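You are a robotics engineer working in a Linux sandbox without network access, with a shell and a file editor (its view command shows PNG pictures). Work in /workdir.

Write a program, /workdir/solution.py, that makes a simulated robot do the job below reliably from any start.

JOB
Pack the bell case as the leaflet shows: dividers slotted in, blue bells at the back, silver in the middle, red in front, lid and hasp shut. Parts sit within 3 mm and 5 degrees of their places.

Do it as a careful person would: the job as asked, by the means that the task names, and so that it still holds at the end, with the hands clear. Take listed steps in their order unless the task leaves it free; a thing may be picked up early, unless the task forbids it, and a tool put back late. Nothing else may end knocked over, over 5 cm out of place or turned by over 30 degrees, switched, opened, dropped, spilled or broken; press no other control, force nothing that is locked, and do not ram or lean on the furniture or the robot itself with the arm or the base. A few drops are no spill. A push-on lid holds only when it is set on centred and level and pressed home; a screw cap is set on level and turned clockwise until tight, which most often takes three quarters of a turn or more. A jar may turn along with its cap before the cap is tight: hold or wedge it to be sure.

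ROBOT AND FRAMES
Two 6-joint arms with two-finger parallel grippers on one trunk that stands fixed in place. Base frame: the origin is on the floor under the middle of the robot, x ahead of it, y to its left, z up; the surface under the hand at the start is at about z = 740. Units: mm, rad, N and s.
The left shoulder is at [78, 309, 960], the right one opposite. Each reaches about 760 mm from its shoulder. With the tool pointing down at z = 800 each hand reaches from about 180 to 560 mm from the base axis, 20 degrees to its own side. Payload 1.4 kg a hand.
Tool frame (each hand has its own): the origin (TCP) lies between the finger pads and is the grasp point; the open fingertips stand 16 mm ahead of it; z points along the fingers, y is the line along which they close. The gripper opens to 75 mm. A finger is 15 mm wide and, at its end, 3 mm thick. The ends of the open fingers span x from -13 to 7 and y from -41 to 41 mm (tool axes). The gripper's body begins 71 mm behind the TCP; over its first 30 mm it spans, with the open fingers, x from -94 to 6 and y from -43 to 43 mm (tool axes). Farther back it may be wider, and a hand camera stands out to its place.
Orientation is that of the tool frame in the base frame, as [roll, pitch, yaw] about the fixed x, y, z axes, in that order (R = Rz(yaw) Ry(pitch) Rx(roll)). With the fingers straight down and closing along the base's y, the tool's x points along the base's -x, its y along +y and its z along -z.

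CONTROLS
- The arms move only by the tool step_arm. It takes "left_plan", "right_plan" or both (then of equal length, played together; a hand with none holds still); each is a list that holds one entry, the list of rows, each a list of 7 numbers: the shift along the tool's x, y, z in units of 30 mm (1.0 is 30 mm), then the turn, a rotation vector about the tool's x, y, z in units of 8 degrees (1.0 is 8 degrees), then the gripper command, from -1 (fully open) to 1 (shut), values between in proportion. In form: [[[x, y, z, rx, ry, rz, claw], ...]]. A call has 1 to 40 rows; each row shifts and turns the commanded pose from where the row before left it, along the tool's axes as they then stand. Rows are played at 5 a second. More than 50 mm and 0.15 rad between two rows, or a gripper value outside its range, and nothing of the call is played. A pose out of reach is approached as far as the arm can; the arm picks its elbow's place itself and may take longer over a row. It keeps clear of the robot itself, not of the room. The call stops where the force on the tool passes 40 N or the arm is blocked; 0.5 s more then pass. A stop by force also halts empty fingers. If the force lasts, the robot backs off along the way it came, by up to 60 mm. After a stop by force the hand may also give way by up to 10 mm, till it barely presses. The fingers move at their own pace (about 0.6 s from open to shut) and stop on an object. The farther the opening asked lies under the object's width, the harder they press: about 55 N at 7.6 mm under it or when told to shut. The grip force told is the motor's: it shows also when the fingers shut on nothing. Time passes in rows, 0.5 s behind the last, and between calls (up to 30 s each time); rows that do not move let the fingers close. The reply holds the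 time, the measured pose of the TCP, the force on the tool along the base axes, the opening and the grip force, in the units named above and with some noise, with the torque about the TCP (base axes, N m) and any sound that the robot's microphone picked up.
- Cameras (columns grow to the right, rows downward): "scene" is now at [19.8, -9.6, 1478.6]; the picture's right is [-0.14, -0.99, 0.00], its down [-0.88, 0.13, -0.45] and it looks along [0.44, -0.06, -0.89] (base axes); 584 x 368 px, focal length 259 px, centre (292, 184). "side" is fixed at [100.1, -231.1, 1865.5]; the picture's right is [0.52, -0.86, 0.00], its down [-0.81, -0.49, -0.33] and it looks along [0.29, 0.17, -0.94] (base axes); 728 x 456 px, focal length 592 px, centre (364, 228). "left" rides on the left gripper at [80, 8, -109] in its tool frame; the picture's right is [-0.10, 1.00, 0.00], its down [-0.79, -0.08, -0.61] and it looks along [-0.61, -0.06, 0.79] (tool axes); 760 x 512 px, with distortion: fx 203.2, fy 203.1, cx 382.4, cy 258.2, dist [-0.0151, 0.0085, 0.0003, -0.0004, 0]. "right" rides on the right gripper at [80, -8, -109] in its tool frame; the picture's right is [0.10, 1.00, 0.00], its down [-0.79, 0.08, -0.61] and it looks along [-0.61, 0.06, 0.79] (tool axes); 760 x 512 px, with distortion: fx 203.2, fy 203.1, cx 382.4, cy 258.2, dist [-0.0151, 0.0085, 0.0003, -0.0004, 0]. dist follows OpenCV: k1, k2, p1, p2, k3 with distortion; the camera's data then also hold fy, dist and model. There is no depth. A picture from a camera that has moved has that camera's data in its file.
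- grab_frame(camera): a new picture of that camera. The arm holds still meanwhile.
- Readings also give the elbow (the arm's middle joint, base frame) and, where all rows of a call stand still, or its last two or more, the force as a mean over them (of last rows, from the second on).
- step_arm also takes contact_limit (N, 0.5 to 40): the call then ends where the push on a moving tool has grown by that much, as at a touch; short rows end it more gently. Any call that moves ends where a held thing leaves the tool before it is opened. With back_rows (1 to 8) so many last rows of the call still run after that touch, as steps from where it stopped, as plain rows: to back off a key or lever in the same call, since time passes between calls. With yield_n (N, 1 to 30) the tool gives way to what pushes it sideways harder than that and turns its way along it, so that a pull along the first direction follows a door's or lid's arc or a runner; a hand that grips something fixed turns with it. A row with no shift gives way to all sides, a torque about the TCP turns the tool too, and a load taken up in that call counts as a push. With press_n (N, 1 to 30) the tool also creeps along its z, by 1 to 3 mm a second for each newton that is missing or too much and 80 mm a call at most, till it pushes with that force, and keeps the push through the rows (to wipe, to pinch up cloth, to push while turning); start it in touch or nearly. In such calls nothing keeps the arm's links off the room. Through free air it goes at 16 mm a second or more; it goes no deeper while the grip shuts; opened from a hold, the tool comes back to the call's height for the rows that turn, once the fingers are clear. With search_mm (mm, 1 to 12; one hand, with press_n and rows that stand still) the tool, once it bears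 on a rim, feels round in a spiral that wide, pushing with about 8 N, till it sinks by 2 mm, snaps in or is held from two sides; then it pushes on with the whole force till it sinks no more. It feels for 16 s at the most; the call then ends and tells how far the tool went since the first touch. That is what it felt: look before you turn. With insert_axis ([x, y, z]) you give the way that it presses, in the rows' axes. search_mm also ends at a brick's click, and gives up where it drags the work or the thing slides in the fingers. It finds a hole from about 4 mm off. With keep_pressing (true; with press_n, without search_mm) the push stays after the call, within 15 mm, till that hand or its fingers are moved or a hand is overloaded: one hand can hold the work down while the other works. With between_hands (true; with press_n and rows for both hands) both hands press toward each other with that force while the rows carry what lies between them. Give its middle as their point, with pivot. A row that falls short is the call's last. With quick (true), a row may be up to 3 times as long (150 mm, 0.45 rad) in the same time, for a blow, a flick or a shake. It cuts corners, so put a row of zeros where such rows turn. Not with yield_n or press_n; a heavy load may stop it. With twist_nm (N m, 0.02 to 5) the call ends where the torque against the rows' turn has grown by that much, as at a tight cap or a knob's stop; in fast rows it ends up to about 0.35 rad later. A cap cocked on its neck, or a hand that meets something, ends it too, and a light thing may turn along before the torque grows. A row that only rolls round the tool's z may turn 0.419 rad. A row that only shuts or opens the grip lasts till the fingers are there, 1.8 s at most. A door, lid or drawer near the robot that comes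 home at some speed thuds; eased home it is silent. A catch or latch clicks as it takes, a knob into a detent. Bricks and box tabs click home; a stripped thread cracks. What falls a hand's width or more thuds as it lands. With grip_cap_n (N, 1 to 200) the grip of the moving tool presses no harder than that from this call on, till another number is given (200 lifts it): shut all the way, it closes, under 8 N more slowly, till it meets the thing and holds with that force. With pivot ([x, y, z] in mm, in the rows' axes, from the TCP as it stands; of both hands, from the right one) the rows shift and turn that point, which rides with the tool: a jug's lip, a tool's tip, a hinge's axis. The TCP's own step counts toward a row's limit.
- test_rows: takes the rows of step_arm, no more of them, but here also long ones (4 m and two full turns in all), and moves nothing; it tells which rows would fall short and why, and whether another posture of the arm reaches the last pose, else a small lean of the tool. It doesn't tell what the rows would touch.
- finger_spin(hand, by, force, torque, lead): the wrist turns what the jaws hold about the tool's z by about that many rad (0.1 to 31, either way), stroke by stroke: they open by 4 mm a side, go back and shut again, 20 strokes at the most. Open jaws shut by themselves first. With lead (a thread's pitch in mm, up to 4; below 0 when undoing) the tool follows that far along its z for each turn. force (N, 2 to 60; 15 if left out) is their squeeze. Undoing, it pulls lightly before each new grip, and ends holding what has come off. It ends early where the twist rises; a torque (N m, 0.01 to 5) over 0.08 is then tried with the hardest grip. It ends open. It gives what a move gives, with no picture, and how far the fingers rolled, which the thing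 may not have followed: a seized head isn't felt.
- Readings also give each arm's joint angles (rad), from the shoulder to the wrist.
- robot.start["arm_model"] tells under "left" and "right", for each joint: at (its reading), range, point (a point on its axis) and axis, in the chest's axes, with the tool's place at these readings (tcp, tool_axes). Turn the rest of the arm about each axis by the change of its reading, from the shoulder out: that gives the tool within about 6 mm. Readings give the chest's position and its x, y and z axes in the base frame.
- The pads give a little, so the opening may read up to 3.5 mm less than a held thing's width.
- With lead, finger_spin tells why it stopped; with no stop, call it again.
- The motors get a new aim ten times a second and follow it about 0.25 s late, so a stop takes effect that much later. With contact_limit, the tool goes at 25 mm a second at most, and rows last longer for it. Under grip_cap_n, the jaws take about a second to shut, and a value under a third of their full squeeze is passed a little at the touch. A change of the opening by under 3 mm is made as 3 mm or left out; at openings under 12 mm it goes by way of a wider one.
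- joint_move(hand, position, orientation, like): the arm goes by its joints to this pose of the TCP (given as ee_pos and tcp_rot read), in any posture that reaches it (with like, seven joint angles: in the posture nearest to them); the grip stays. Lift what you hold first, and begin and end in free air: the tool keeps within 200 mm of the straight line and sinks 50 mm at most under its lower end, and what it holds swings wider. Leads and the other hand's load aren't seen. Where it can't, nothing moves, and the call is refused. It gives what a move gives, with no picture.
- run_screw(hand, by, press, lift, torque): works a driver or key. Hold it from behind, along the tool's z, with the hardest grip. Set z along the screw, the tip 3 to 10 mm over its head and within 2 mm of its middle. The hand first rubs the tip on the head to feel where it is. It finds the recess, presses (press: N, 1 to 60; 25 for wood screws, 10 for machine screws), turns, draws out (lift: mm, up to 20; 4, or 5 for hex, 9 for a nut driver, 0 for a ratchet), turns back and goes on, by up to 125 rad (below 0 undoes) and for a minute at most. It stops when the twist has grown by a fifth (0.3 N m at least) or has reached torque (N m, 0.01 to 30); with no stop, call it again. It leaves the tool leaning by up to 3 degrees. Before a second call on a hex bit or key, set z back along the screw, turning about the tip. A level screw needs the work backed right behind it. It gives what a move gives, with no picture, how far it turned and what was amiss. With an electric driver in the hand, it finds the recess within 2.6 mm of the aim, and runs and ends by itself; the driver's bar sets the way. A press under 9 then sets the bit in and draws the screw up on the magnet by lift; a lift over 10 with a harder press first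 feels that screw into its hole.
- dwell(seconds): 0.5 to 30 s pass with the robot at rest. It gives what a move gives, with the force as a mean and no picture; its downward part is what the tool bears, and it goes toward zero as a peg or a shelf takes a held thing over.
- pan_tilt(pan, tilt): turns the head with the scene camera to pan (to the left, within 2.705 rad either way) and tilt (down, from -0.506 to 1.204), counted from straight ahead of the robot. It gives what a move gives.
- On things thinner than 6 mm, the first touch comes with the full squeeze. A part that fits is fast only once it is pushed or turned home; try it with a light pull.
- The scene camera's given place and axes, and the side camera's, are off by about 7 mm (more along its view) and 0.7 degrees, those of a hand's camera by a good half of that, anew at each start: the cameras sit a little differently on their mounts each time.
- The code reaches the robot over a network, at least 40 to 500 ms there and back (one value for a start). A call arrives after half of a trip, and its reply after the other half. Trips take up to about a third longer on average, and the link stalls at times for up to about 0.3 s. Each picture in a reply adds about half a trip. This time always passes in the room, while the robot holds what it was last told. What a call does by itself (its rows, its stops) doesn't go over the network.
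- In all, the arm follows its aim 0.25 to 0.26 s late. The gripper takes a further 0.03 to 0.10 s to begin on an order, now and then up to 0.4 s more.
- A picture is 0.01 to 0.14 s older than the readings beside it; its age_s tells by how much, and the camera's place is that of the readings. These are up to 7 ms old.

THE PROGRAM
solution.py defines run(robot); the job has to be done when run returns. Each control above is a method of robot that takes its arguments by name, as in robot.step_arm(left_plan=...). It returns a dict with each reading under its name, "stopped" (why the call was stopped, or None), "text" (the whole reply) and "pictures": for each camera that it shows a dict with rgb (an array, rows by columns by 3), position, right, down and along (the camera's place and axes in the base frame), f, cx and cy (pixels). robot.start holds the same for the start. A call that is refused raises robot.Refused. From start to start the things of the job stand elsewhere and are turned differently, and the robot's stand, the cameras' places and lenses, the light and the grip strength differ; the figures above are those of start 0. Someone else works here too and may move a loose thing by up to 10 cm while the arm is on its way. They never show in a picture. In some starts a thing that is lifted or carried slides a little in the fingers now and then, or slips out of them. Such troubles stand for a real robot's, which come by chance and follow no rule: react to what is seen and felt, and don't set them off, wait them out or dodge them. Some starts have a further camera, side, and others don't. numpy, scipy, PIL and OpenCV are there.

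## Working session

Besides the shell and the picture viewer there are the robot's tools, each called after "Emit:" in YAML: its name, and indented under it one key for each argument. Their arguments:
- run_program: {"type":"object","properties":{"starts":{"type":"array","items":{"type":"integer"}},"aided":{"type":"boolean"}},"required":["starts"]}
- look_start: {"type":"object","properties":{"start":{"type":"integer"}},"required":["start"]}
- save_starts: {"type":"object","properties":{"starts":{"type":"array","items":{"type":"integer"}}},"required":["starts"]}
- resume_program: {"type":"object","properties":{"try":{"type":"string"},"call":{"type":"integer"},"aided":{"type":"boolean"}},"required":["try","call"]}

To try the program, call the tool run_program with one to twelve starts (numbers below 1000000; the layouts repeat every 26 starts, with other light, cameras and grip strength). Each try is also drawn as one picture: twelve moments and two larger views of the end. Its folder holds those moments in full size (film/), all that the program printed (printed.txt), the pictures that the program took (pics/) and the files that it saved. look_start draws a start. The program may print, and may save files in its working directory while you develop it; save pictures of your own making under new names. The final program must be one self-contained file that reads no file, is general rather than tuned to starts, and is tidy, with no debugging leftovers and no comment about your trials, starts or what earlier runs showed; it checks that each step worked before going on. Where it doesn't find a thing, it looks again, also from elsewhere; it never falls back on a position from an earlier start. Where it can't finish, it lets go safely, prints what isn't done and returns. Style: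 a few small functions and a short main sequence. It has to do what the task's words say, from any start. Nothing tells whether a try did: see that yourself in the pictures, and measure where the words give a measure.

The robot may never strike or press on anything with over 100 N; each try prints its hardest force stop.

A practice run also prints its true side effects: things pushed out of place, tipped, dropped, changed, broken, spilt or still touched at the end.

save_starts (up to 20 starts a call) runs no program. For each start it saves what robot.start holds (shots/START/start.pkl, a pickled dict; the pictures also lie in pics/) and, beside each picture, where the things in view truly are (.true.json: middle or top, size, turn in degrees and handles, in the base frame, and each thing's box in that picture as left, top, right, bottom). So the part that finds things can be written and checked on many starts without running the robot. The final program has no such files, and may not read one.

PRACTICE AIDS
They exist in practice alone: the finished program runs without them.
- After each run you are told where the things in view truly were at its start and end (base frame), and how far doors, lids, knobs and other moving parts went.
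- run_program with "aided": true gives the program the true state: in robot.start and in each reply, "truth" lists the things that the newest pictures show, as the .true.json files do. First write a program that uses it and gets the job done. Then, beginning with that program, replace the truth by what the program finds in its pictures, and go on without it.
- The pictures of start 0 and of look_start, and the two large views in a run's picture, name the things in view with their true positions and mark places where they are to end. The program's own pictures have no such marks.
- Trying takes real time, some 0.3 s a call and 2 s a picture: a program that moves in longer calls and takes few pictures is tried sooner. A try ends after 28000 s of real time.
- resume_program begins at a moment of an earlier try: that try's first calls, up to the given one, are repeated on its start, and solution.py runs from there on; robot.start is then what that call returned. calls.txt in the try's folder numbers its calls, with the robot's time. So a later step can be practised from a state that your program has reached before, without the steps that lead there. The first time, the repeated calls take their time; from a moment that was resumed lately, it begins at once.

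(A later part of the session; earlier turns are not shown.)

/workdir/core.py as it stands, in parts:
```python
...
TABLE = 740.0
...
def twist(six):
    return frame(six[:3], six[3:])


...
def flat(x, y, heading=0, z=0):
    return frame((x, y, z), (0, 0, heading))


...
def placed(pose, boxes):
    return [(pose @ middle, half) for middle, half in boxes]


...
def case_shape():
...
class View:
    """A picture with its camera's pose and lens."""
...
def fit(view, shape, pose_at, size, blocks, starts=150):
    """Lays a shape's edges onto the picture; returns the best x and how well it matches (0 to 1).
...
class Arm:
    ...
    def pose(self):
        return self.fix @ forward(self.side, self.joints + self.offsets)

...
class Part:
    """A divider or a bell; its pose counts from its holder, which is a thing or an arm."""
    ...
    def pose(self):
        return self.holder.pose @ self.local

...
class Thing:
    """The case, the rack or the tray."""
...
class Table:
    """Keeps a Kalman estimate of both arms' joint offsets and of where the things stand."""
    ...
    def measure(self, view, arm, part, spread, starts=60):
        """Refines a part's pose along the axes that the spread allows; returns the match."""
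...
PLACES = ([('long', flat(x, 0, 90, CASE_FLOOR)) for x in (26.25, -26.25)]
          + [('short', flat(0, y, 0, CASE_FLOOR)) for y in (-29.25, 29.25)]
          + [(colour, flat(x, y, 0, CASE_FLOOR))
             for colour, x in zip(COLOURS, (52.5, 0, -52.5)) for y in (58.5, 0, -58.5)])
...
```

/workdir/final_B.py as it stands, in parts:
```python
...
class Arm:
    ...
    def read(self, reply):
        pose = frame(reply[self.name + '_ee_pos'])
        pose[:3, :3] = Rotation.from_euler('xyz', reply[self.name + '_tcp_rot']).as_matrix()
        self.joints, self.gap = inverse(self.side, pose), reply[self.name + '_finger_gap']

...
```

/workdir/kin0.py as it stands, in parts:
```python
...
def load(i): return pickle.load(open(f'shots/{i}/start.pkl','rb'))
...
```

View /workdir/v/a.png

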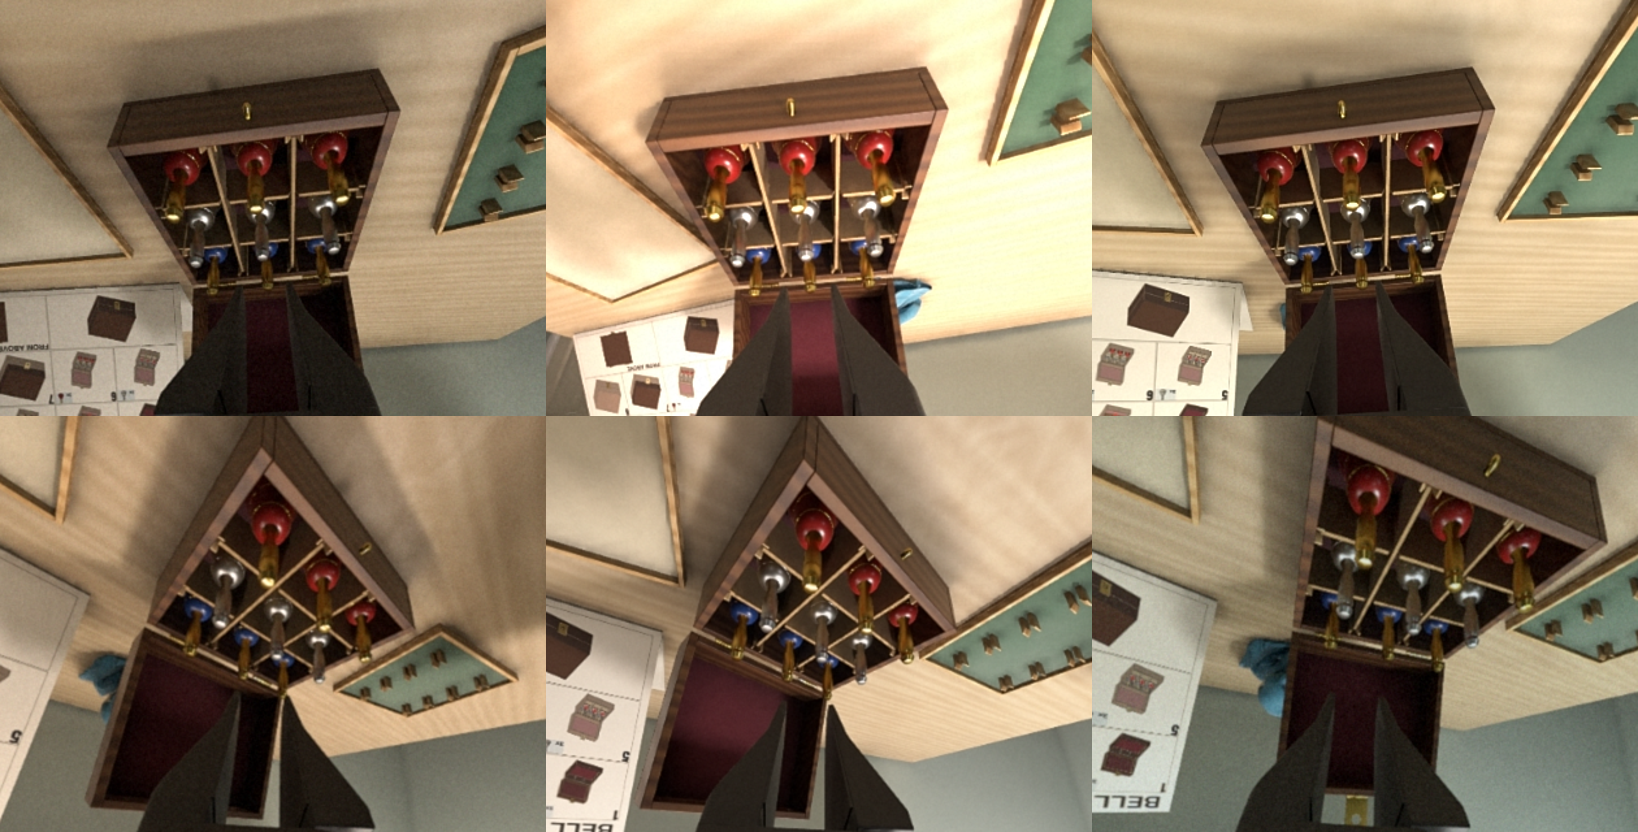

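View /workdir/runs/053_start107/film.png

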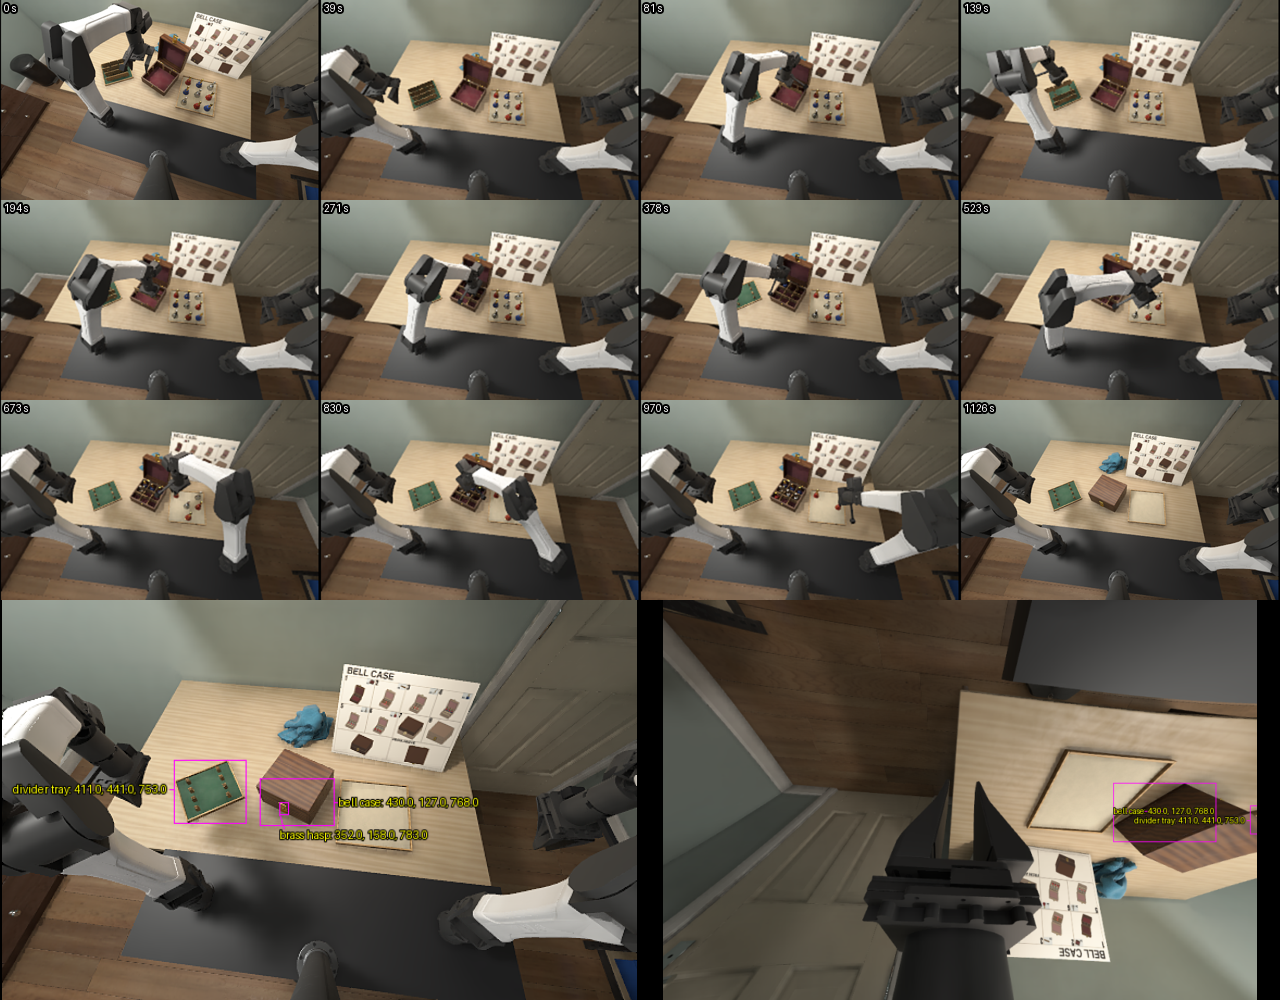

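```bash
cd /workdir && cat > t39.py <<'E'
"""measures all bells in saved pictures: t39.py rundir x y yaw pic..."""
import sys,json,numpy as np,core
from PIL import Image
from core import *
from types import SimpleNamespace
np.set_printoptions(precision=1,suppress=True,linewidth=220)
d=sys.argv[1]; x,y,yaw=map(float,sys.argv[2:5]); case0=flat(x,y,yaw+90,TABLE)@flat(3.9,0)
for name in sys.argv[5:]:
    pic=json.load(open(f'{d}/pics/{name}.json')); pic['rgb']=np.array(Image.open(f'{d}/pics/{name}.png').convert('RGB')); v=View(pic)
    tb=SimpleNamespace(); th=SimpleNamespace(bare=case_shape(),pose=case0); tb.case=th
    parts=[Part(k,th,p.copy()) for k,p in PLACES]; 
    th.parts=lambda:parts; th.landmarks=lambda:parts[:4]
    shape=lambda eye:Thing.shape(th,eye)
    bells=lambda wo=None:[b for p in parts[4:] if p is not wo for b in placed(p.pose,p.solid[1])]
    cam=v.pose.copy(); sp=np.array([8,8,8,2.5,2.5,2.5])
    for k,n in ((1,1500),(0.3,200)):
        p0=th.pose; q,m=fit(v,shape,lambda q:cam@twist(q*sp*k)@inv(cam)@p0,6,[] if k==1 else bells(),n); th.pose=cam@twist(q*sp*k)@inv(cam)@p0
    tb.blocks=lambda arm,wo:[b for p in parts if p is not wo for b in placed(p.pose,p.solid[1])]+placed(th.pose,th.bare[1][:4])
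    out=[]
    for p in parts[4:]:
        l=p.local.copy(); mm=Table.measure(tb,v,None,p,(1.5,1.5,0,0,0,0)); out.append('%s(%.2f)'%((p.local-l)[:2,3],mm))
    print(d[-3:],name,'case %.2f'%m,' '.join(out))
E
python3 t39.py runs/053_start108 503 170 -83 601_right 604_left; python3 t39.py runs/053_start113 423 152 -89 531_right 535_left; python3 t39.py runs/053_start118 442 -25 -106 563_right 566_left
```

```text
108 601_right case 0.66 [-0.6 -0.4](0.48) [-0.4  0.9](0.60) [0.1 1. ](0.31) [-0.7  0.1](0.47) [-0.7  0.9](0.47) [-1.1  0.5](0.41) [-1.1 -0. ](0.50) [-1.   0.8](0.48) [ 1.2 -0.1](0.59)
108 604_left case 0.71 [-0.4 -0.6](0.57) [-0.7  0.8](0.57) [-0.3  0.7](0.53) [-0.7  0. ](0.56) [-0.2  0.8](0.64) [-1.2  0.3](0.58) [-1.3 -0.2](0.51) [-0.5  0.8](0.57) [ 1.1 -0.1](0.47)
113 531_right case 0.70 [ 0.2 -0.2](0.44) [-0.5  0.3](0.48) [ 0.7 -0.3](0.49) [-0.7  0.3](0.40) [ 0.  -0.5](0.40) [ 0.6 -1.1](0.41) [-0.4 -0.8](0.40) [ 0.4 -0.1](0.46) [0.3 0.3](0.51)
113 535_left case 0.70 [0.4 0.7](0.56) [ 0.  -0.1](0.46) [ 0.4 -0. ](0.52) [-0.4  1.1](0.44) [-0.3 -0.6](0.47) [-0.2 -0.8](0.49) [-0.2 -0.8](0.56) [ 0.6 -0.2](0.57) [0.3 0.2](0.36)
118 563_right case 0.71 [ 0.4 -0.5](0.44) [ 0.5 -0.8](0.48) [ 0.7 -0.2](0.46) [ 0.4 -1.3](0.45) [-0.4 -0.4](0.38) [-0.6 -0.4](0.39) [-0.1 -1.3](0.41) [ 0.8 -1. ](0.54) [0. 0.](0.59)
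118 566_left case 0.68 [-0.4 -0.2](0.49) [-0.6 -0.9](0.49) [0.5 0.3](0.57) [-0.2 -0.6](0.47) [-0.4 -0.1](0.49) [-0.8 -0.5](0.43) [ 0.2 -1.4](0.49) [ 1.  -0.9](0.53) [-0.2  0.1](0.46)
```

```bash
cd /workdir && awk '{t=$2; printf "%s:%s%.1f ", $1, substr($4,1,1), t-p; p=t}' runs/053_start107/calls.txt | tr ' ' '\n' | sed -n '18,200p;595,625p' | tr '\n' ' '; echo; sed -n '/^def slot_in/,/^def put/p' solution.py
```

```text
18:s2.9 19:g0.2 20:s4.4 21:g0.3 22:s4.6 23:g0.2 24:s2.1 25:g0.2 26:s2.9 27:s1.6 28:s1.3 29:s1.4 30:s1.6 31:s2.5 32:s7.0 33:g0.3 34:s1.6 35:s1.4 36:s1.4 37:s1.3 38:s1.4 39:s1.4 40:s1.4 41:s1.3 42:s1.4 43:s1.4 44:g0.2 45:s1.7 46:s1.3 47:g0.3 48:s1.6 49:s1.4 50:s1.4 51:g0.2 52:s2.7 53:s2.2 54:s2.1 55:s1.8 56:s3.4 57:s1.4 58:s1.5 59:s2.4 60:s2.0 61:g0.2 62:s7.3 63:g0.3 64:s2.0 65:g0.3 66:s2.8 67:s1.6 68:s1.4 69:s1.3 70:s1.4 71:s1.6 72:s2.5 73:s1.8 74:s3.8 75:s1.5 76:g0.3 77:s1.7 78:s1.3 79:s1.4 80:s1.4 81:s1.3 82:s1.4 83:s1.4 84:s1.4 85:s1.3 86:s1.4 87:g0.3 88:s1.6 89:s1.4 90:s1.4 91:s1.3 92:s1.4 93:g0.3 94:s1.6 95:s1.4 96:s1.4 97:s1.3 98:s1.4 99:s1.4 100:s1.3 101:s1.4 102:s1.4 103:g0.2 104:s1.7 105:s1.4 106:s1.3 107:s1.4 108:s1.4 109:s1.3 110:s1.4 111:s1.4 112:s1.3 113:g0.3 114:s1.7 115:s1.4 116:s1.3 117:s1.4 118:s1.4 119:s1.3 120:s1.4 121:s1.4 122:s1.4 123:g0.2 124:s2.7 125:s2.1 126:s2.2 127:s1.4 128:s1.6 129:s2.3 130:s2.0 131:g0.3 132:s4.3 133:g0.3 134:s2.0 135:g0.2 136:s2.9 137:s1.5 138:s1.4 139:s1.6 140:s2.5 141:s4.2 142:g0.3 143:s1.6 144:s1.4 145:s1.4 146:s1.4 147:s1.3 148:s1.4 149:s1.4 150:g0.2 151:s1.7 152:g0.3 153:s1.6 154:g0.3 155:s1.7 156:g0.2 157:s1.7 158:g0.2 159:s2.7 160:s2.2 161:s2.2 162:s1.3 163:s1.6 164:s2.4 165:s1.9 166:g0.3 167:s4.0 168:g0.2 169:s2.0 170:g0.3 171:s2.8 172:s1.6 173:s1.4 174:s1.9 175:s2.6 176:s3.6 177:g0.2 178:s1.7 179:g0.3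 180:s1.7 181:s1.4 182:s1.3 183:s1.4 184:s1.4 185:s1.3 186:g0.3 187:s2.7 188:s2.2 189:s2.1 190:s1.4 191:s1.6 192:s2.3 193:s2.0 194:g0.2 195:s7.3 196:g0.2 197:s6.2 198:g0.3 199:s5.0 200:g0.2 595:g0.2 596:s1.7 597:g0.2 598:s1.9 599:s2.7 600:g0.3 601:s6.5 602:s4.4 603:g0.3 604:t0.5 605:s3.0 606:s2.8 607:s3.7 608:s8.8 609:s7.4 610:s2.0 611:s1.6 612:t0.2 613:s5.6 614:g0.3 615:s4.7 616:s2.2 617:g0.2 618:s1.9 619:s6.7 
def slot_in(table, arm, hand):
    """Lowers a divider between its ribs, shifted along its length if it lands on top, and presses it home.

    One that will not go in may have turned in the fingers, so it is sent back to the rack for a new grasp.
    """
    def press(stages, enough):
        for height, sway in stages:
            arm.move(hand(height, along), 4, touching=True)
            if sway:
                arm.follow([hand(height, along + sway * np.cos(angle), sway * np.sin(angle))
                            for angle in np.arange(0, 7, 0.7)] + [hand(height, along)], touching=True)
            left = (arm.pose - hand(0))[2, 3]
            if left < enough or left - height > 27:
                break
        return left

    for along in (-1, 2, -4, 5):
        hover(table, arm, lambda: hand(55, along))
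        if press([(32, 0), (39, 4), (28, 4)], 37) < 37:
            left = press([(15, 0), (-3, 0), (-10, 3), (-18, 6)], 1.2)
            arm.move(arm.pose, touching=True)
            if left < 12:
                return
            break
        arm.move(hand(57), 6, touching=True)
    arm.load.bound = arm.load.home
    raise Trouble('a divider does not go into its slots')


def put(table, arm):
```

```bash
cd /workdir && cmp solution.py final_B.py && cat > solution.py <<'E'
def run(robot):
    print({k: v for k, v in robot.start.items() if k in ('stopped', 'left_force', 'left_ee_pos', 'clock')})
E
```

```text
(no output)
```

Emit:
resume_program:
  try: "runs/053_start107"
  call: 56

```text
start 107: the program ran to its end; ended at 109 s after 0 calls; force stops 0; side effects: case long0 is still touched; case lid is still touched; picture: runs/054_start107/film.png
truly, at the start (base frame, mm): bell case middle [430.0, 127.0, 768.0], turned -111.0 degrees; long divider middle [465.0, 477.0, 767.0], turned -55.0 degrees; short divider middle [399.0, 432.0, 767.0], turned -55.0 degrees; long divider middle [432.0, 455.0, 767.0], turned -55.0 degrees; short divider middle [366.0, 409.0, 767.0], turned -55.0 degrees; blue souvenir bell middle [460.0, -140.0, 788.0], turned 90.0 degrees; blue souvenir bell middle [310.0, -215.0, 788.0], turned 90.0 degrees; blue souvenir bell middle [385.0, -65.0, 788.0], turned 90.0 degrees; silver souvenir bell middle [310.0, -65.0, 788.0], turned 90.0 degrees; silver souvenir bell middle [460.0, -215.0, 788.0], turned 90.0 degrees; silver souvenir bell middle [385.0, -140.0, 788.0], turned 90.0 degrees; red souvenir bell middle [385.0, -215.0, 788.0], turned 90.0 degrees; red souvenir bell middle [460.0, -65.0, 788.0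], turned 90.0 degrees; red souvenir bell middle [306.0, -150.0, 788.0], turned -149.0 degrees; brass hasp middle [554.0, 78.0, 991.0], turned to 80.0 degrees (shut 0.0, open 100.0); bell case lid middle [558.0, 77.0, 877.0], turned to 100.0 degrees (shut 0.0, open 100.0)
truly, at the end (base frame, mm): bell case middle [430.0, 127.0, 769.0], turned -111.0 degrees; long divider middle [458.0, 117.0, 769.0], turned 69.0 degrees; short divider middle [397.0, 431.0, 767.0], turned -55.0 degrees; long divider middle [430.0, 453.0, 767.0], turned -55.0 degrees; short divider middle [364.0, 408.0, 767.0], turned -55.0 degrees; blue souvenir bell middle [460.0, -140.0, 788.0], turned 90.0 degrees; blue souvenir bell middle [310.0, -215.0, 788.0], turned 90.0 degrees; blue souvenir bell middle [385.0, -65.0, 788.0], turned 90.0 degrees; silver souvenir bell middle [310.0, -65.0, 788.0], turned 90.0 degrees; silver souvenir bell middle [460.0, -215.0, 788.0], turned 90.0 degrees; silver souvenir bell middle [385.0, -140.0, 788.0], turned 90.0 degrees; red souvenir bell middle [385.0, -215.0, 788.0], turned 90.0 degrees; red souvenir bell middle [460.0, -65.0, 788.0], turned 90.0 degrees; red souvenir bell middle [306.0, -150.0, 788.0], turned -149.0 degrees; bell case lid middle [559.0, 76.0, 876.0], turned to 100.0 degrees (shut 0.0, open 100.0); brass hasp middle [556.0, 77.0, 991.0], turned to 80.0 degrees (shut 0.0, open 100.0)
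truly, parts that move: brass hasp turns from 0 (shut) to 100 (open) degrees: 80 at the start, 80 to 80 on the way, 80 at the end; bell case lid turns from 0 (shut) to 100 (open) degrees: 100 at the start, 100 to 100 on the way, 100 at the end
{'stopped': None, 'clock': 109.3, 'left_ee_pos': [459.2, 114.9, 787.8], 'left_force': [0.5, -0.2, 4.4]}
```

```bash
cd /workdir && cp final_B.py solution.py && cmp final_B.py solution.py && echo same && wc solution.py && python3 -c "import ast;ast.parse(open('solution.py').read());print('ok')" && ls
```

```text
same
 1438  8979 69129 solution.py
ok
__pycache__
at.py
ba.py
bell.pkl
build.py
c1.py
cap.py
chk.py
colour.pkl
conf_035_start17.pkl
conf_036_start17.pkl
conf_037_start25.pkl
conf_037_start28.pkl
conf_037_start29.pkl
core.py
dev.py
dr.py
e1.py
e2.py
e3.py
e4.py
e5.py
e6.py
e7.py
e8.py
ev.py
ev2.py
ev3.py
ev3_020_start21.pkl
ev3_020_start7.pkl
final_A.py
final_B.py
fric.pkl
g_bell.py
g_bell2.py
g_bell3.py
g_case.py
g_case2.py
g_case3.py
g_fric.py
g_fric2.py
g_hand.py
g_hasp.py
g_hasp2.py
g_kin.py
g_rack.py
g_servo.py
g_stray.py
g_stray2.py
h1.py
h2.py
hasp.pkl
insp_051_start72.pkl
insp_051_start91.pkl
insp_052_start100.pkl
insp_052_start101.pkl
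insp_052_start102.pkl
insp_052_start103.pkl
insp_052_start104.pkl
insp_052_start105.pkl
insp_052_start106.pkl
insp_052_start95.pkl
insp_052_start96.pkl
insp_052_start97.pkl
insp_052_start98.pkl
insp_052_start99.pkl
jumps.py
kin0.py
kin1.py
lay.py
lint.py
looks_049_start72.pkl
looks_049_start73.pkl
looks_049_start74.pkl
looks_049_start75.pkl
looks_049_start76.pkl
looks_049_start77.pkl
looks_049_start78.pkl
looks_049_start79.pkl
looks_049_start80.pkl
looks_049_start81.pkl
looks_049_start82.pkl
looks_049_start83.pkl
looks_050_start72.pkl
mont.py
nt.sh
ov.py
pics
pv.py
pv2.py
runs
rv.py
rv2.py
shots
slips.py
solution.py
src
src_ctx10
src_ctx5
src_ctx6
src_ctx7
src_ctx8
src_ctx9
st1.py
st2.py
st3.py
start0
sub.py
sv.py
t.py
t1.py
t10.py
t11.py
t12.py
t13.py
t14.py
t15.py
t16.py
t17.py
t18.py
t19.py
t2.py
t20.py
t21.py
t22.py
t23.py
t24.py
t25.py
t26.py
t27.py
t28.py
t29.py
t3.py
t30.py
t31.py
t32.py
t33.py
t34.py
t35.py
t36.py
t37.py
t38.py
t39.py
t4.py
t5.py
t6.py
t7.py
t8.py
t9.py
tr.py
v
v1.py
why.py
x_drop.py
x_hasp.py
x_lid.py
x_lid2.py
x_lid3.py
x_peek.py
x_pivot.py
x_reach.py
x_res.py
x_rev.py
x_servo.py
x_servo2.py
x_setback.py
x_short.py
x_slip.py
x_slip2.py
x_wrist.py
x_wrong.py
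```

```bash
cd /workdir && cat final_B.py | sed -n 1,420p
```

```text
"""Packs the bell case: dividers, bells by colour, lid and hasp.

The head camera finds the case, the divider rack and the bell tray roughly. The hand cameras then
fit edge models to them, which both places them exactly and calibrates the arms. Units are mm and
degrees. A thing's frame stands on the table, with x away from the robot and y to its left.
"""
from collections import Counter
from itertools import product
from types import SimpleNamespace

import cv2
import numpy as np
from numpy.linalg import inv, norm
from scipy.spatial.transform import Rotation

TABLE = 740.0


class Trouble(Exception):
    """A step did not work out."""


# ---------------------------------------------------------------- geometry

def frame(shift=(0, 0, 0), turn=(0, 0, 0)):
    pose = np.eye(4)
    pose[:3, :3] = cv2.Rodrigues(np.radians(np.array(turn, float)))[0]
    pose[:3, 3] = shift
    return pose


def twist(six):
    return frame(six[:3], six[3:])


def untwist(pose):
    return np.r_[pose[:3, 3], Rotation.from_matrix(pose[:3, :3]).as_rotvec(degrees=True)]


def flat(x, y, heading=0, z=0):
    return frame((x, y, z), (0, 0, heading))


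def up(height):
    return frame((0, 0, height))


def tool(place, heading, tilt):
    """Hand pose with the fingers leaning from straight down toward the heading."""
    return frame(place, (0, 0, heading)) @ frame(turn=(0, 180 - tilt, 0))


def apply(pose, points):
    return np.asarray(points) @ pose[:3, :3].T + pose[:3, 3]


def unit(vectors):
    return vectors / (norm(vectors, axis=-1, keepdims=True) + 1e-9)


def box(low, high, pose=np.eye(4)):
    low, high = np.array(low, float), np.array(high, float)
    return pose @ frame((low + high) / 2), np.abs(high - low) / 2


def placed(pose, boxes):
    return [(pose @ middle, half) for middle, half in boxes]


def hidden(eye, points, boxes):
    """Which points cannot be seen from the eye."""
    blocked = np.zeros(len(points), bool)
    for middle, half in boxes:
        start = apply(inv(middle), eye)
        way = apply(inv(middle), points) - start + 1e-9
        one, other = (0.15 - half - start) / way, (half - 0.15 - start) / way
        enter, leave = np.minimum(one, other).max(1), np.maximum(one, other).min(1)
        blocked |= (enter < leave) & (enter < 1) & (leave > 0)
    return blocked


def clearance(points, boxes):
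    """Least distance from the points to the boxes, below zero inside one."""
    return min([(np.abs(apply(inv(middle), points)) - half).max(-1).min() for middle, half in boxes],
               default=np.inf)


# ---------------------------------------------------------------- shapes
# An edge sample holds its point, its tangent, a side and the change of colour toward that side.

ANY, LIGHTER, GREENER, REDDER = (0, 0, 0), (1, 1, 1), (-1, 3, -1), (2, -1, 0)
CASE_FLOOR, CASE_RIM, TRAY_FLOOR = 8.5, 56.0, 6.0
LONG, SHORT, DIVIDER_HEIGHT = 85.5, 76.5, 42.2
BELL_Z = [0, 2.5, 5, 8, 11, 15, 20, 25, 29, 33, 35.5, 37.3, 38.3,
          44, 47, 51, 55, 70, 75.5, 79, 83.6, 84.6]
BELL_R = [20.5, 20.5, 18.8, 17.6, 16.55, 15.4, 14.5, 14.1, 13.5, 11.7, 9.2, 6.4, 5,
          4.2, 4.3, 5.3, 6.05, 6.2, 5.3, 6.2, 3.8, 0]
BELL_MIDDLE, KNOB, HANDLE, SKIRT = np.array([0, 0, 42]), 76, 70, 22
COLOURS = ('blue', 'silver', 'red')
BELL_BOXES = [box((-14, -14, 0), (14, 14, 33)), box((-6, -6, 33), (6, 6, 84))]


def line(start, end, side, change, step=6):
    start, end = np.array(start, float), np.array(end, float)
    count = max(1, int(norm(end - start) / step))
    return np.array([[start + (end - start) * (i + 0.5) / count, unit(end - start), side, change]
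                     for i in range(count)])


def ring(half_x, half_y, z, change, step=6):
    """A level rectangle, with the change of colour toward its outside."""
    return np.concatenate([edge for s in (1, -1) for edge in (
        line((-half_x, s * half_y, z), (half_x, s * half_y, z), (0, s, 0), change, step),
        line((s * half_x, -half_y, z), (s * half_x, half_y, z), (s, 0, 0), change, step))])


def walls(half_x, half_y, height, thick):
    return [wall for s in (1, -1) for wall in (
        box((-half_x, s * half_y, 0), (half_x, s * (half_y - thick), height)),
        box((s * half_x, -half_y, 0), (s * (half_x - thick), half_y, height)))]


def moved(pose, edges):
    out = edges.copy()
    out[:, :3] = edges[:, :3] @ pose[:3, :3].T
    out[:, 0] += pose[:3, 3]
    return out


def lid_pose(angle):
    """The lid's frame in the case's; shut, it lies on the middle of the rim."""
    return frame((88, 0, CASE_RIM), (0, angle, 0)) @ frame((-88, 0, 0))


def hasp_pose(lid, angle):
    """The hasp's frame in the case's; shut, it hangs straight down from its pivot."""
    return lid_pose(lid) @ frame((-87.2, 0, 12.2), (0, angle, 0))


def hasp_shape(_):
    edges = [line((-1, y, -2), (-1, y, -46), (0, y, 0), ANY, 2) for y in (12.9, -12.9)]
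    return np.concatenate(edges + [line((x, -13, -46), (x, 13, -46), (0, 0, -1), ANY, 2) for x in (0, -7.3)]), []


def shut_case_shape():
    edges = [ring(85.5, 94.5, 0, LIGHTER), ring(85.5, 94.5, 103.6, ANY)]
    edges += [line((x, y, 0), (x, y, 103.6), (x, y, 0), ANY) for x, y in product((85.5, -85.5), (94.5, -94.5))]
    return np.concatenate(edges), [box((-85.5, -94.5, 0), (85.5, 94.5, 103.6))]


def case_shape():
    edges = [ring(85.5, 94.5, CASE_RIM, ANY), ring(78, 87, CASE_RIM, GREENER), ring(78, 87, 7.8, (-1, -1, -1), 9),
             ring(85.4, 94.4, 0, LIGHTER), moved(lid_pose(100), ring(85.5, 94.5, 0, LIGHTER))]
    edges += [line((-85.5, s * 94.5, 0), (-85.5, s * 94.5, CASE_RIM), (-1, s, 0), LIGHTER) for s in (1, -1)]
    boxes = walls(85.4, 94.4, CASE_RIM, 7.4)
    for quarter, (slot, wall) in enumerate([(26.25, 87), (29.25, 78)] * 2):
        turn = flat(0, 0, 90 * quarter)
        for x, s in product((slot, -slot), (1, -1)):
            boxes.append(box((x + s * 1.8, wall - 5.4, 0), (x + s * 5.8, wall, 54), turn))
            edges += [moved(turn, line((x + s * off, wall - 5.4, 10), (x + s * off, wall - 5.4, 46), (s * side, 0, 0),
                                       GREENER, 9)) for off, side in ((1.8, 1), (5.8, -1))]
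    return np.concatenate(edges), boxes


def rack_shape():
    edges = [ring(90, 99.8, 13.3, ANY), ring(90, 99.8, 0, LIGHTER), ring(85.4, 95.2, 13.3, REDDER)]
    return np.concatenate(edges), walls(90, 99.8, 13.3, 4.6)


def tray_shape():
    edges = [ring(119.8, 119.8, 13.6, (-1, 0, 1)), ring(119.8, 119.8, 0, LIGHTER), ring(115.3, 115.3, 13.6, (1, 0, -1)),
             ring(115.3, 115.3, TRAY_FLOOR, (-1, -1, -1))]
    return np.concatenate(edges), walls(119.8, 119.8, 13.6, 4.5)


def divider_shape(half):
    """A divider lies along x, with the origin in the middle of its lower edge."""
    top = DIVIDER_HEIGHT
    edges = [line((3 - half, s * 1.25, top), (half - 3, s * 1.25, top), (0, -s, 0), REDDER) for s in (1, -1)]
    for e, s in product((1, -1), (1, -1)):
        edges.append(line((e * half, s * 1.25, 3), (e * half, s * 1.25, top - 3), (-e, -s, 0), REDDER))
    return np.concatenate(edges), [box((-half, -1.25, 0), (half, 1.25, top))]


def bell_outline(eye):
    """The silhouette and the bright rings of an upright bell at the origin."""
    def surface(z, angle):
        z, angle = np.broadcast_arrays(z, angle + np.arctan2(eye[1], eye[0]))
        outward = np.c_[np.cos(angle), np.sin(angle), 0 * angle]
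        return outward * np.interp(z, BELL_Z, BELL_R)[:, None] + np.outer(z, (0, 0, 1)), outward

    z = np.r_[1:33:2.0, 33:38, 39:78:2.5, 78:84.7:0.5]
    slope = np.gradient(np.interp(z, BELL_Z, BELL_R), z)
    cosine = (np.interp(z, BELL_Z, BELL_R) + slope * (eye[2] - z)) / np.hypot(*eye[:2])
    z, slope, cosine = (value[np.abs(cosine) < 1] for value in (z, slope, cosine))
    edges = []
    for sign in (1, -1):
        points, outward = surface(z, sign * np.arccos(cosine))
        sides = outward - np.outer(slope, (0, 0, 1))
        edges.append(np.stack([points, unit(np.cross(sides, eye - points)), sides, 0 * points], 1))
    arcs = [(0, 0, np.linspace(-3, 3, 36))] + [(z + side, -side, np.linspace(-1.1, 1.1, 8))
                                               for z in (13, 27.8) for side in (1, -1)]
    for z, side, angles in arcs:
        points, outward = surface(z, angles)
        edges.append(np.stack([points, np.cross(outward, (0, 0, 1)), 0 * points + (0, 0, side) if side else outward,
                               0 * points + (abs(side), abs(side), 0)], 1))
    edges = np.concatenate(edges)
    rays = edges[:, :1] + unit(eye - edges[:, :1]) * np.arange(0, 90, 1.5)[:, None]
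    return edges[(norm(rays[..., :2], axis=-1) > np.interp(rays[..., 2], BELL_Z, BELL_R, 0, 0) - 0.15).all(1)]


def tipped(heading, tilt):
    """A bell that is tipped over its rim toward a heading, with its middle above the origin."""
    height = BELL_R[0] * np.sin(np.radians(tilt)) + BELL_MIDDLE[2] * np.cos(np.radians(tilt))
    return flat(0, 0, heading, height) @ frame(turn=(0, tilt, 0)) @ frame(-BELL_MIDDLE)


def finger_edges(gap, side):
    """Edges of the open gripper in its tool frame; the two hands are mirror images."""
    chains = [(-1, (-1, 1, 1), (-15.8, 0, 3.9), (-53.9, -2.55, -38.1)),
              (1, (-1, -1, 1), (-15.2, 0, 3.9), (-44.6, 1.93, -28.1)),
              (-1, (0, -1, 0), (5.4, -3.75, 8.9), (5.55, -7.4, -12.1), (5.8, -22.9, -50.1)),
              (1, (0, 1, 0), (5.4, 3.75, 8.9), (5.55, 7.4, -12.1), (5.55, 21.6, -46.1)),
              (1, (0, 1, 0), (3.7, 24.6, -54.1), (3.45, 24.8, -65.1)),
              (-1, (0, -1, 0), (6.1, -24.2, -62.6), (-26.9, -24, -62.8)),
              (1, (0, 0, 1), (6.1, -12, -64.2), (6.1, -30, -64.2)),
              (0, (0, 0, 1), (-0.9, -25, -70.8), (-0.9, -3, -70.8))]
    edges = np.concatenate([moved(frame((0, finger * gap / 2, 0)), line(start, end, outside, LIGHTER, 2))
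                            for finger, outside, *points in chains for start, end in zip(points, points[1:])])
    return moved(np.diag([1.0, side, 1, 1]), edges)


def hand_boxes(gap):
    """What the gripper hides from its own camera."""
    return [box((-150, -gap / 2 - wide, -200), (9, gap / 2 + wide, front))
            for wide, front in ((7, 19), (16, -12), (28, -32))]


# ---------------------------------------------------------------- vision

GAMMA = 2.2


def sample(image, pixels):
    """An image's values at a two-dimensional array of pixels."""
    return cv2.remap(image, np.float32(pixels), None, cv2.INTER_LINEAR, borderMode=cv2.BORDER_REPLICATE)


class View:
    """A picture with its camera's pose and lens."""

    def __init__(self, picture):
        self.light = cv2.GaussianBlur(np.asarray(picture['rgb'], np.float32) ** GAMMA, (0, 0), 0.6)
        self.image = self.light ** (1 / GAMMA)
        level = self.image.mean(2, keepdims=True) + 40
        dx, dy = (cv2.Sobel(self.image, cv2.CV_32F, *order) / 4 / level for order in ((1, 0), (0, 1)))
        xx, xy, yy = (dx * dx).sum(2), (dx * dy).sum(2), (dy * dy).sum(2)
        self.grain = np.dstack([xx - yy, 2 * xy]) / (xx + yy + 0.1 ** 2)[..., None]
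        self.focal = np.array([picture['f'], picture.get('fy', picture['f'])])
        self.centre = np.array([picture['cx'], picture['cy']]) - 0.5
        self.dist = picture.get('dist', np.zeros(5))
        self.pose = frame(picture['position'])
        self.pose[:3, :3] = Rotation.from_matrix(np.c_[picture['right'], picture['down'], picture['along']]).as_matrix()

    def pixels(self, points):
        local = apply(inv(self.pose), points)
        x, y = (local[..., i] / np.maximum(local[..., 2], 1) for i in (0, 1))
        k1, k2, p1, p2, _ = self.dist
        r = np.minimum(x * x + y * y, 6)
        bulge = 1 + k1 * r + k2 * r * r
        return np.stack([x * bulge + 2 * p1 * x * y + p2 * (r + 2 * x * x),
                         y * bulge + 2 * p2 * x * y + p1 * (r + 2 * y * y)], -1) * self.focal + self.centre

    def colours(self, pixels):
        return sample(self.image, pixels)

    def shows(self, points, blocks=()):
        pixels = self.pixels(points)
        inside = ((pixels > 3) & (pixels < np.array(self.image.shape[1::-1]) - 4)).all(1)
        return inside & ~hidden(self.pose[:3, 3], points, blocks)

    def across(self, edges):
        """Pixels of edge samples, and their normals toward the named side."""
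        pixels = self.pixels(edges[:, 0])
        normals = unit(self.pixels(edges[:, 0] + 0.5 * edges[:, 1]) - pixels)[:, ::-1] * (1, -1)
        toward = ((self.pixels(edges[:, 0] + 0.5 * edges[:, 2]) - pixels) * normals).sum(1)
        return pixels, normals * np.where(toward < 0, -1, 1)[:, None]

    def steps(self, pixels, normals, changes, radius):
        """Offsets and strengths of the clearest colour steps along each normal."""
        offsets = np.arange(-radius - 1, radius + 1.01, 0.5)
        rays = pixels[:, None] + offsets[:, None] * normals[:, None]
        light = sum(sample(self.light, rays + k * normals[:, None, ::-1] * (1, -1)) for k in (-1.5, 0, 1.5)) / 3
        profile = light ** (1 / GAMMA)
        rise = (profile[:, 2:] - profile[:, :-2])[:, 1:-1]
        size = norm(light[:, 2:] - light[:, :-2], axis=2)
        before, here, after = size[:, :-2], size[:, 1:-1], size[:, 2:]
        where = offsets[2:-2] + 0.25 * np.clip((before - after) / np.minimum(before - 2 * here + after, -1e-6), -1, 1)
        peak = (here >= before) & (here > after) & ((rise * changes[:, None]).sum(2) >= 0)
        contrast = (norm(rise, axis=2) / (profile[:, 2:-2].mean(2) + 40)) ** 2
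        strength = peak * contrast / (contrast + 0.12 ** 2)
        best = np.argsort(-strength, 1)[:, :3 + int(radius) // 5]
        return np.take_along_axis(where, best, 1), np.take_along_axis(strength, best, 1)


def fit(view, shape, pose_at, size, blocks, starts=150):
    """Lays a shape's edges onto the picture; returns the best x and how well it matches (0 to 1).

    pose_at(x) is the shape's pose for `size` unknowns x, each expected to be about 0 +- 1.
    shape(eye) gives its edges and boxes; blocks are other boxes that hide it.
    """
    x, chance = np.zeros(size), np.random.default_rng(0)
    for scatter, count, widths in ((1, starts, (4, 3, 3, 2, 2, 1.5, 1.5, 1, 1, 0.7)),
                                   (0.2, starts // 5 + 1, (2, 2, 1.5, 1, 1, 0.7)), (0, 1, (1, 0.7, 0.7, 0.7))):
        pose = pose_at(x)
        local, own = shape(apply(inv(pose), view.pose[:3, 3]))
        local = local[view.shows(apply(pose, local[:, 0]), placed(pose, own) + list(blocks))]
        if len(local) < 8:
            return x, 0.0
        pixels, normals = view.across(moved(pose, local))
        slopes = np.stack([((view.pixels(apply(pose_at(x + 0.01 * e), local[:, 0])) - pixels) * normals).sum(1) / 0.01
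                           for e in np.eye(size)], 1)
        radius = min(55, 4 + 3 * scatter * np.percentile(norm(slopes, axis=1), 75))
        where, strength = view.steps(pixels, normals, local[:, 3], radius)
        where = where + (slopes @ x)[:, None]
        squares = (slopes[:, :, None] * slopes[:, None]).reshape(len(slopes), -1)
        tries = x + scatter * chance.normal(size=(count, size)) * (np.arange(count) > 0)[:, None]
        for width in widths:
            weights = strength * np.exp(-0.5 * ((where - (tries @ slopes.T)[..., None]) / width) ** 2)
            aims, weights = where[np.arange(len(where)), weights.argmax(2)], weights.max(2)
            tries = np.linalg.solve((weights @ squares).reshape(count, size, size) + np.eye(size),
                                    ((weights * aims) @ slopes)[..., None])[..., 0]
        best = (weights.sum(1) - 0.5 * (tries ** 2).sum(1)).argmax()
        x = tries[best]
    return x, weights[best].sum() / max(len(local), 45)


def grid(x, y, reach_x, reach_y, step, z=TABLE):
    return np.array(list(product(x + np.arange(-reach_x, reach_x + 1, step),
                                 y + np.arange(-reach_y, reach_y + 1, step), [z])), float)


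def peaks(found, apart, count):
    """The best of some rows (score, x, y, ...) that lie apart from each other."""
    found, best = np.array(found), []
    while len(found) and len(best) < count:
        best.append(found[found[:, 0].argmax()])
        found = found[norm(found[:, 1:3] - best[-1][1:3], axis=1) > apart]
    return best


def table_cues(view):
    """Maps, from 0 to 1, of the colours that mark each thing, judged against the table's own colour."""
    wood = np.median(view.colours(view.pixels(grid(500, 130, 200, 430, 10)[None]))[0], 0)
    red, green, blue = np.log((view.image + 8) / (wood + 8)).transpose(2, 0, 1)
    felt = (green - red > 0.2) & (blue - green < 0.12) & (green < -0.2)
    lining = (red - green > 0.25) & (blue - green > 0.1)
    rim = cv2.morphologyEx(red - blue, cv2.MORPH_TOPHAT, np.ones((5, 5))) * (cv2.blur(green, (7, 7)) > -0.6)
    return {'rack': cv2.morphologyEx(np.float32(felt), cv2.MORPH_CLOSE, np.ones((11, 11))),
            'case': np.float32(0.6 * ((red - green > 0.1) & (green < -0.3)) + 0.4 * lining),
            'tray': cv2.dilate(np.clip(rim / 0.12, 0, 1), np.ones((2, 2)))}


def search_table(view, cue, marks, surround):
    """Some (x, y, heading) at which many marks fall on the cue and few of their surround."""
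    cue = cv2.GaussianBlur(cue, (0, 0), 1)

    def match(places, headings):
        scores = [sample(cue, view.pixels(places[:, None] + apply(flat(0, 0, heading), points))).mean(1) * weight
                  for heading in headings for points, weight in ((marks, 1), (surround, -0.7))]
        scores = np.add(scores[::2], scores[1::2])
        return np.c_[scores.max(0), places[:, :2], headings[scores.argmax(0)]]

    return [max(map(tuple, match(grid(x, y, 14, 14, 2), heading + np.arange(-8, 9))))[1:]
            for score, x, y, heading in peaks(match(grid(420, 70, 220, 530, 10), np.arange(-56, 57, 8)), 50, 4)
            if score > 0.2]


def likeness(view, pose, blocks, shifts=np.zeros((1, 3))):
    """How well the picture's grain runs along the outline of a bell, for each shift of its pose."""
    edges = moved(pose, bell_outline(apply(inv(pose), view.pose[:3, 3])))
    edges = edges[view.shows(edges[:, 0], blocks)]
    if len(edges) < 30:
        return np.zeros(len(shifts))
    u, v = view.across(edges)[1].T
    grain = sample(view.grain, view.pixels(edges[:, 0] + shifts[:, None]))
    return (grain * np.c_[u * u - v * v, 2 * u * v]).sum((1, 2)) / max(len(edges), 90)


def search_bells(view, stands, step, blocks):
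    """Scores and poses of likely bells, best first; each of the stands is shifted by up to half a step."""
    shifts, poses, found = grid(0, 0, step / 2 - 1, step / 2 - 1, step / 13, 0), [], []
    for pose in stands:
        scores = likeness(view, pose, blocks, shifts)
        poses.append(frame(shifts[scores.argmax()]) @ pose)
        found.append((scores.max(), *apply(poses[-1], BELL_MIDDLE)[:2], len(found)))
    return [(score, poses[int(index)]) for score, _, _, index in peaks(found, 15, 30)]


def blueness(colours):
    return np.log((colours[..., 2] + 8) / (colours[..., 0] + 8))


def skirt_blueness(view, pose, blocks):
    """The blueness at the points of a bell's skirt that the camera sees."""
    eye = apply(inv(pose), view.pose[:3, 3])
    angles = np.arctan2(eye[1], eye[0]) + np.linspace(-1, 1, 9)
    skirt = apply(pose, [np.r_[np.interp(z, BELL_Z, BELL_R) * np.array([np.cos(a), np.sin(a)]), z]
                         for z in np.r_[3:10:2, 17:26:2, 31:36:2] for a in angles])
    return blueness(view.colours(view.pixels(skirt[None])))[0, view.shows(skirt, blocks)]


def bell_colour(samples):
    """A bell's colour from the blueness of its skirt, counted from that of the table."""
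    low, high = np.percentile(np.r_[samples, 0], (15, 85))
    return 'silver' if max(high, -low) < 0.43 else 'blue' if high > -low else 'red'


# ---------------------------------------------------------------- arms
```

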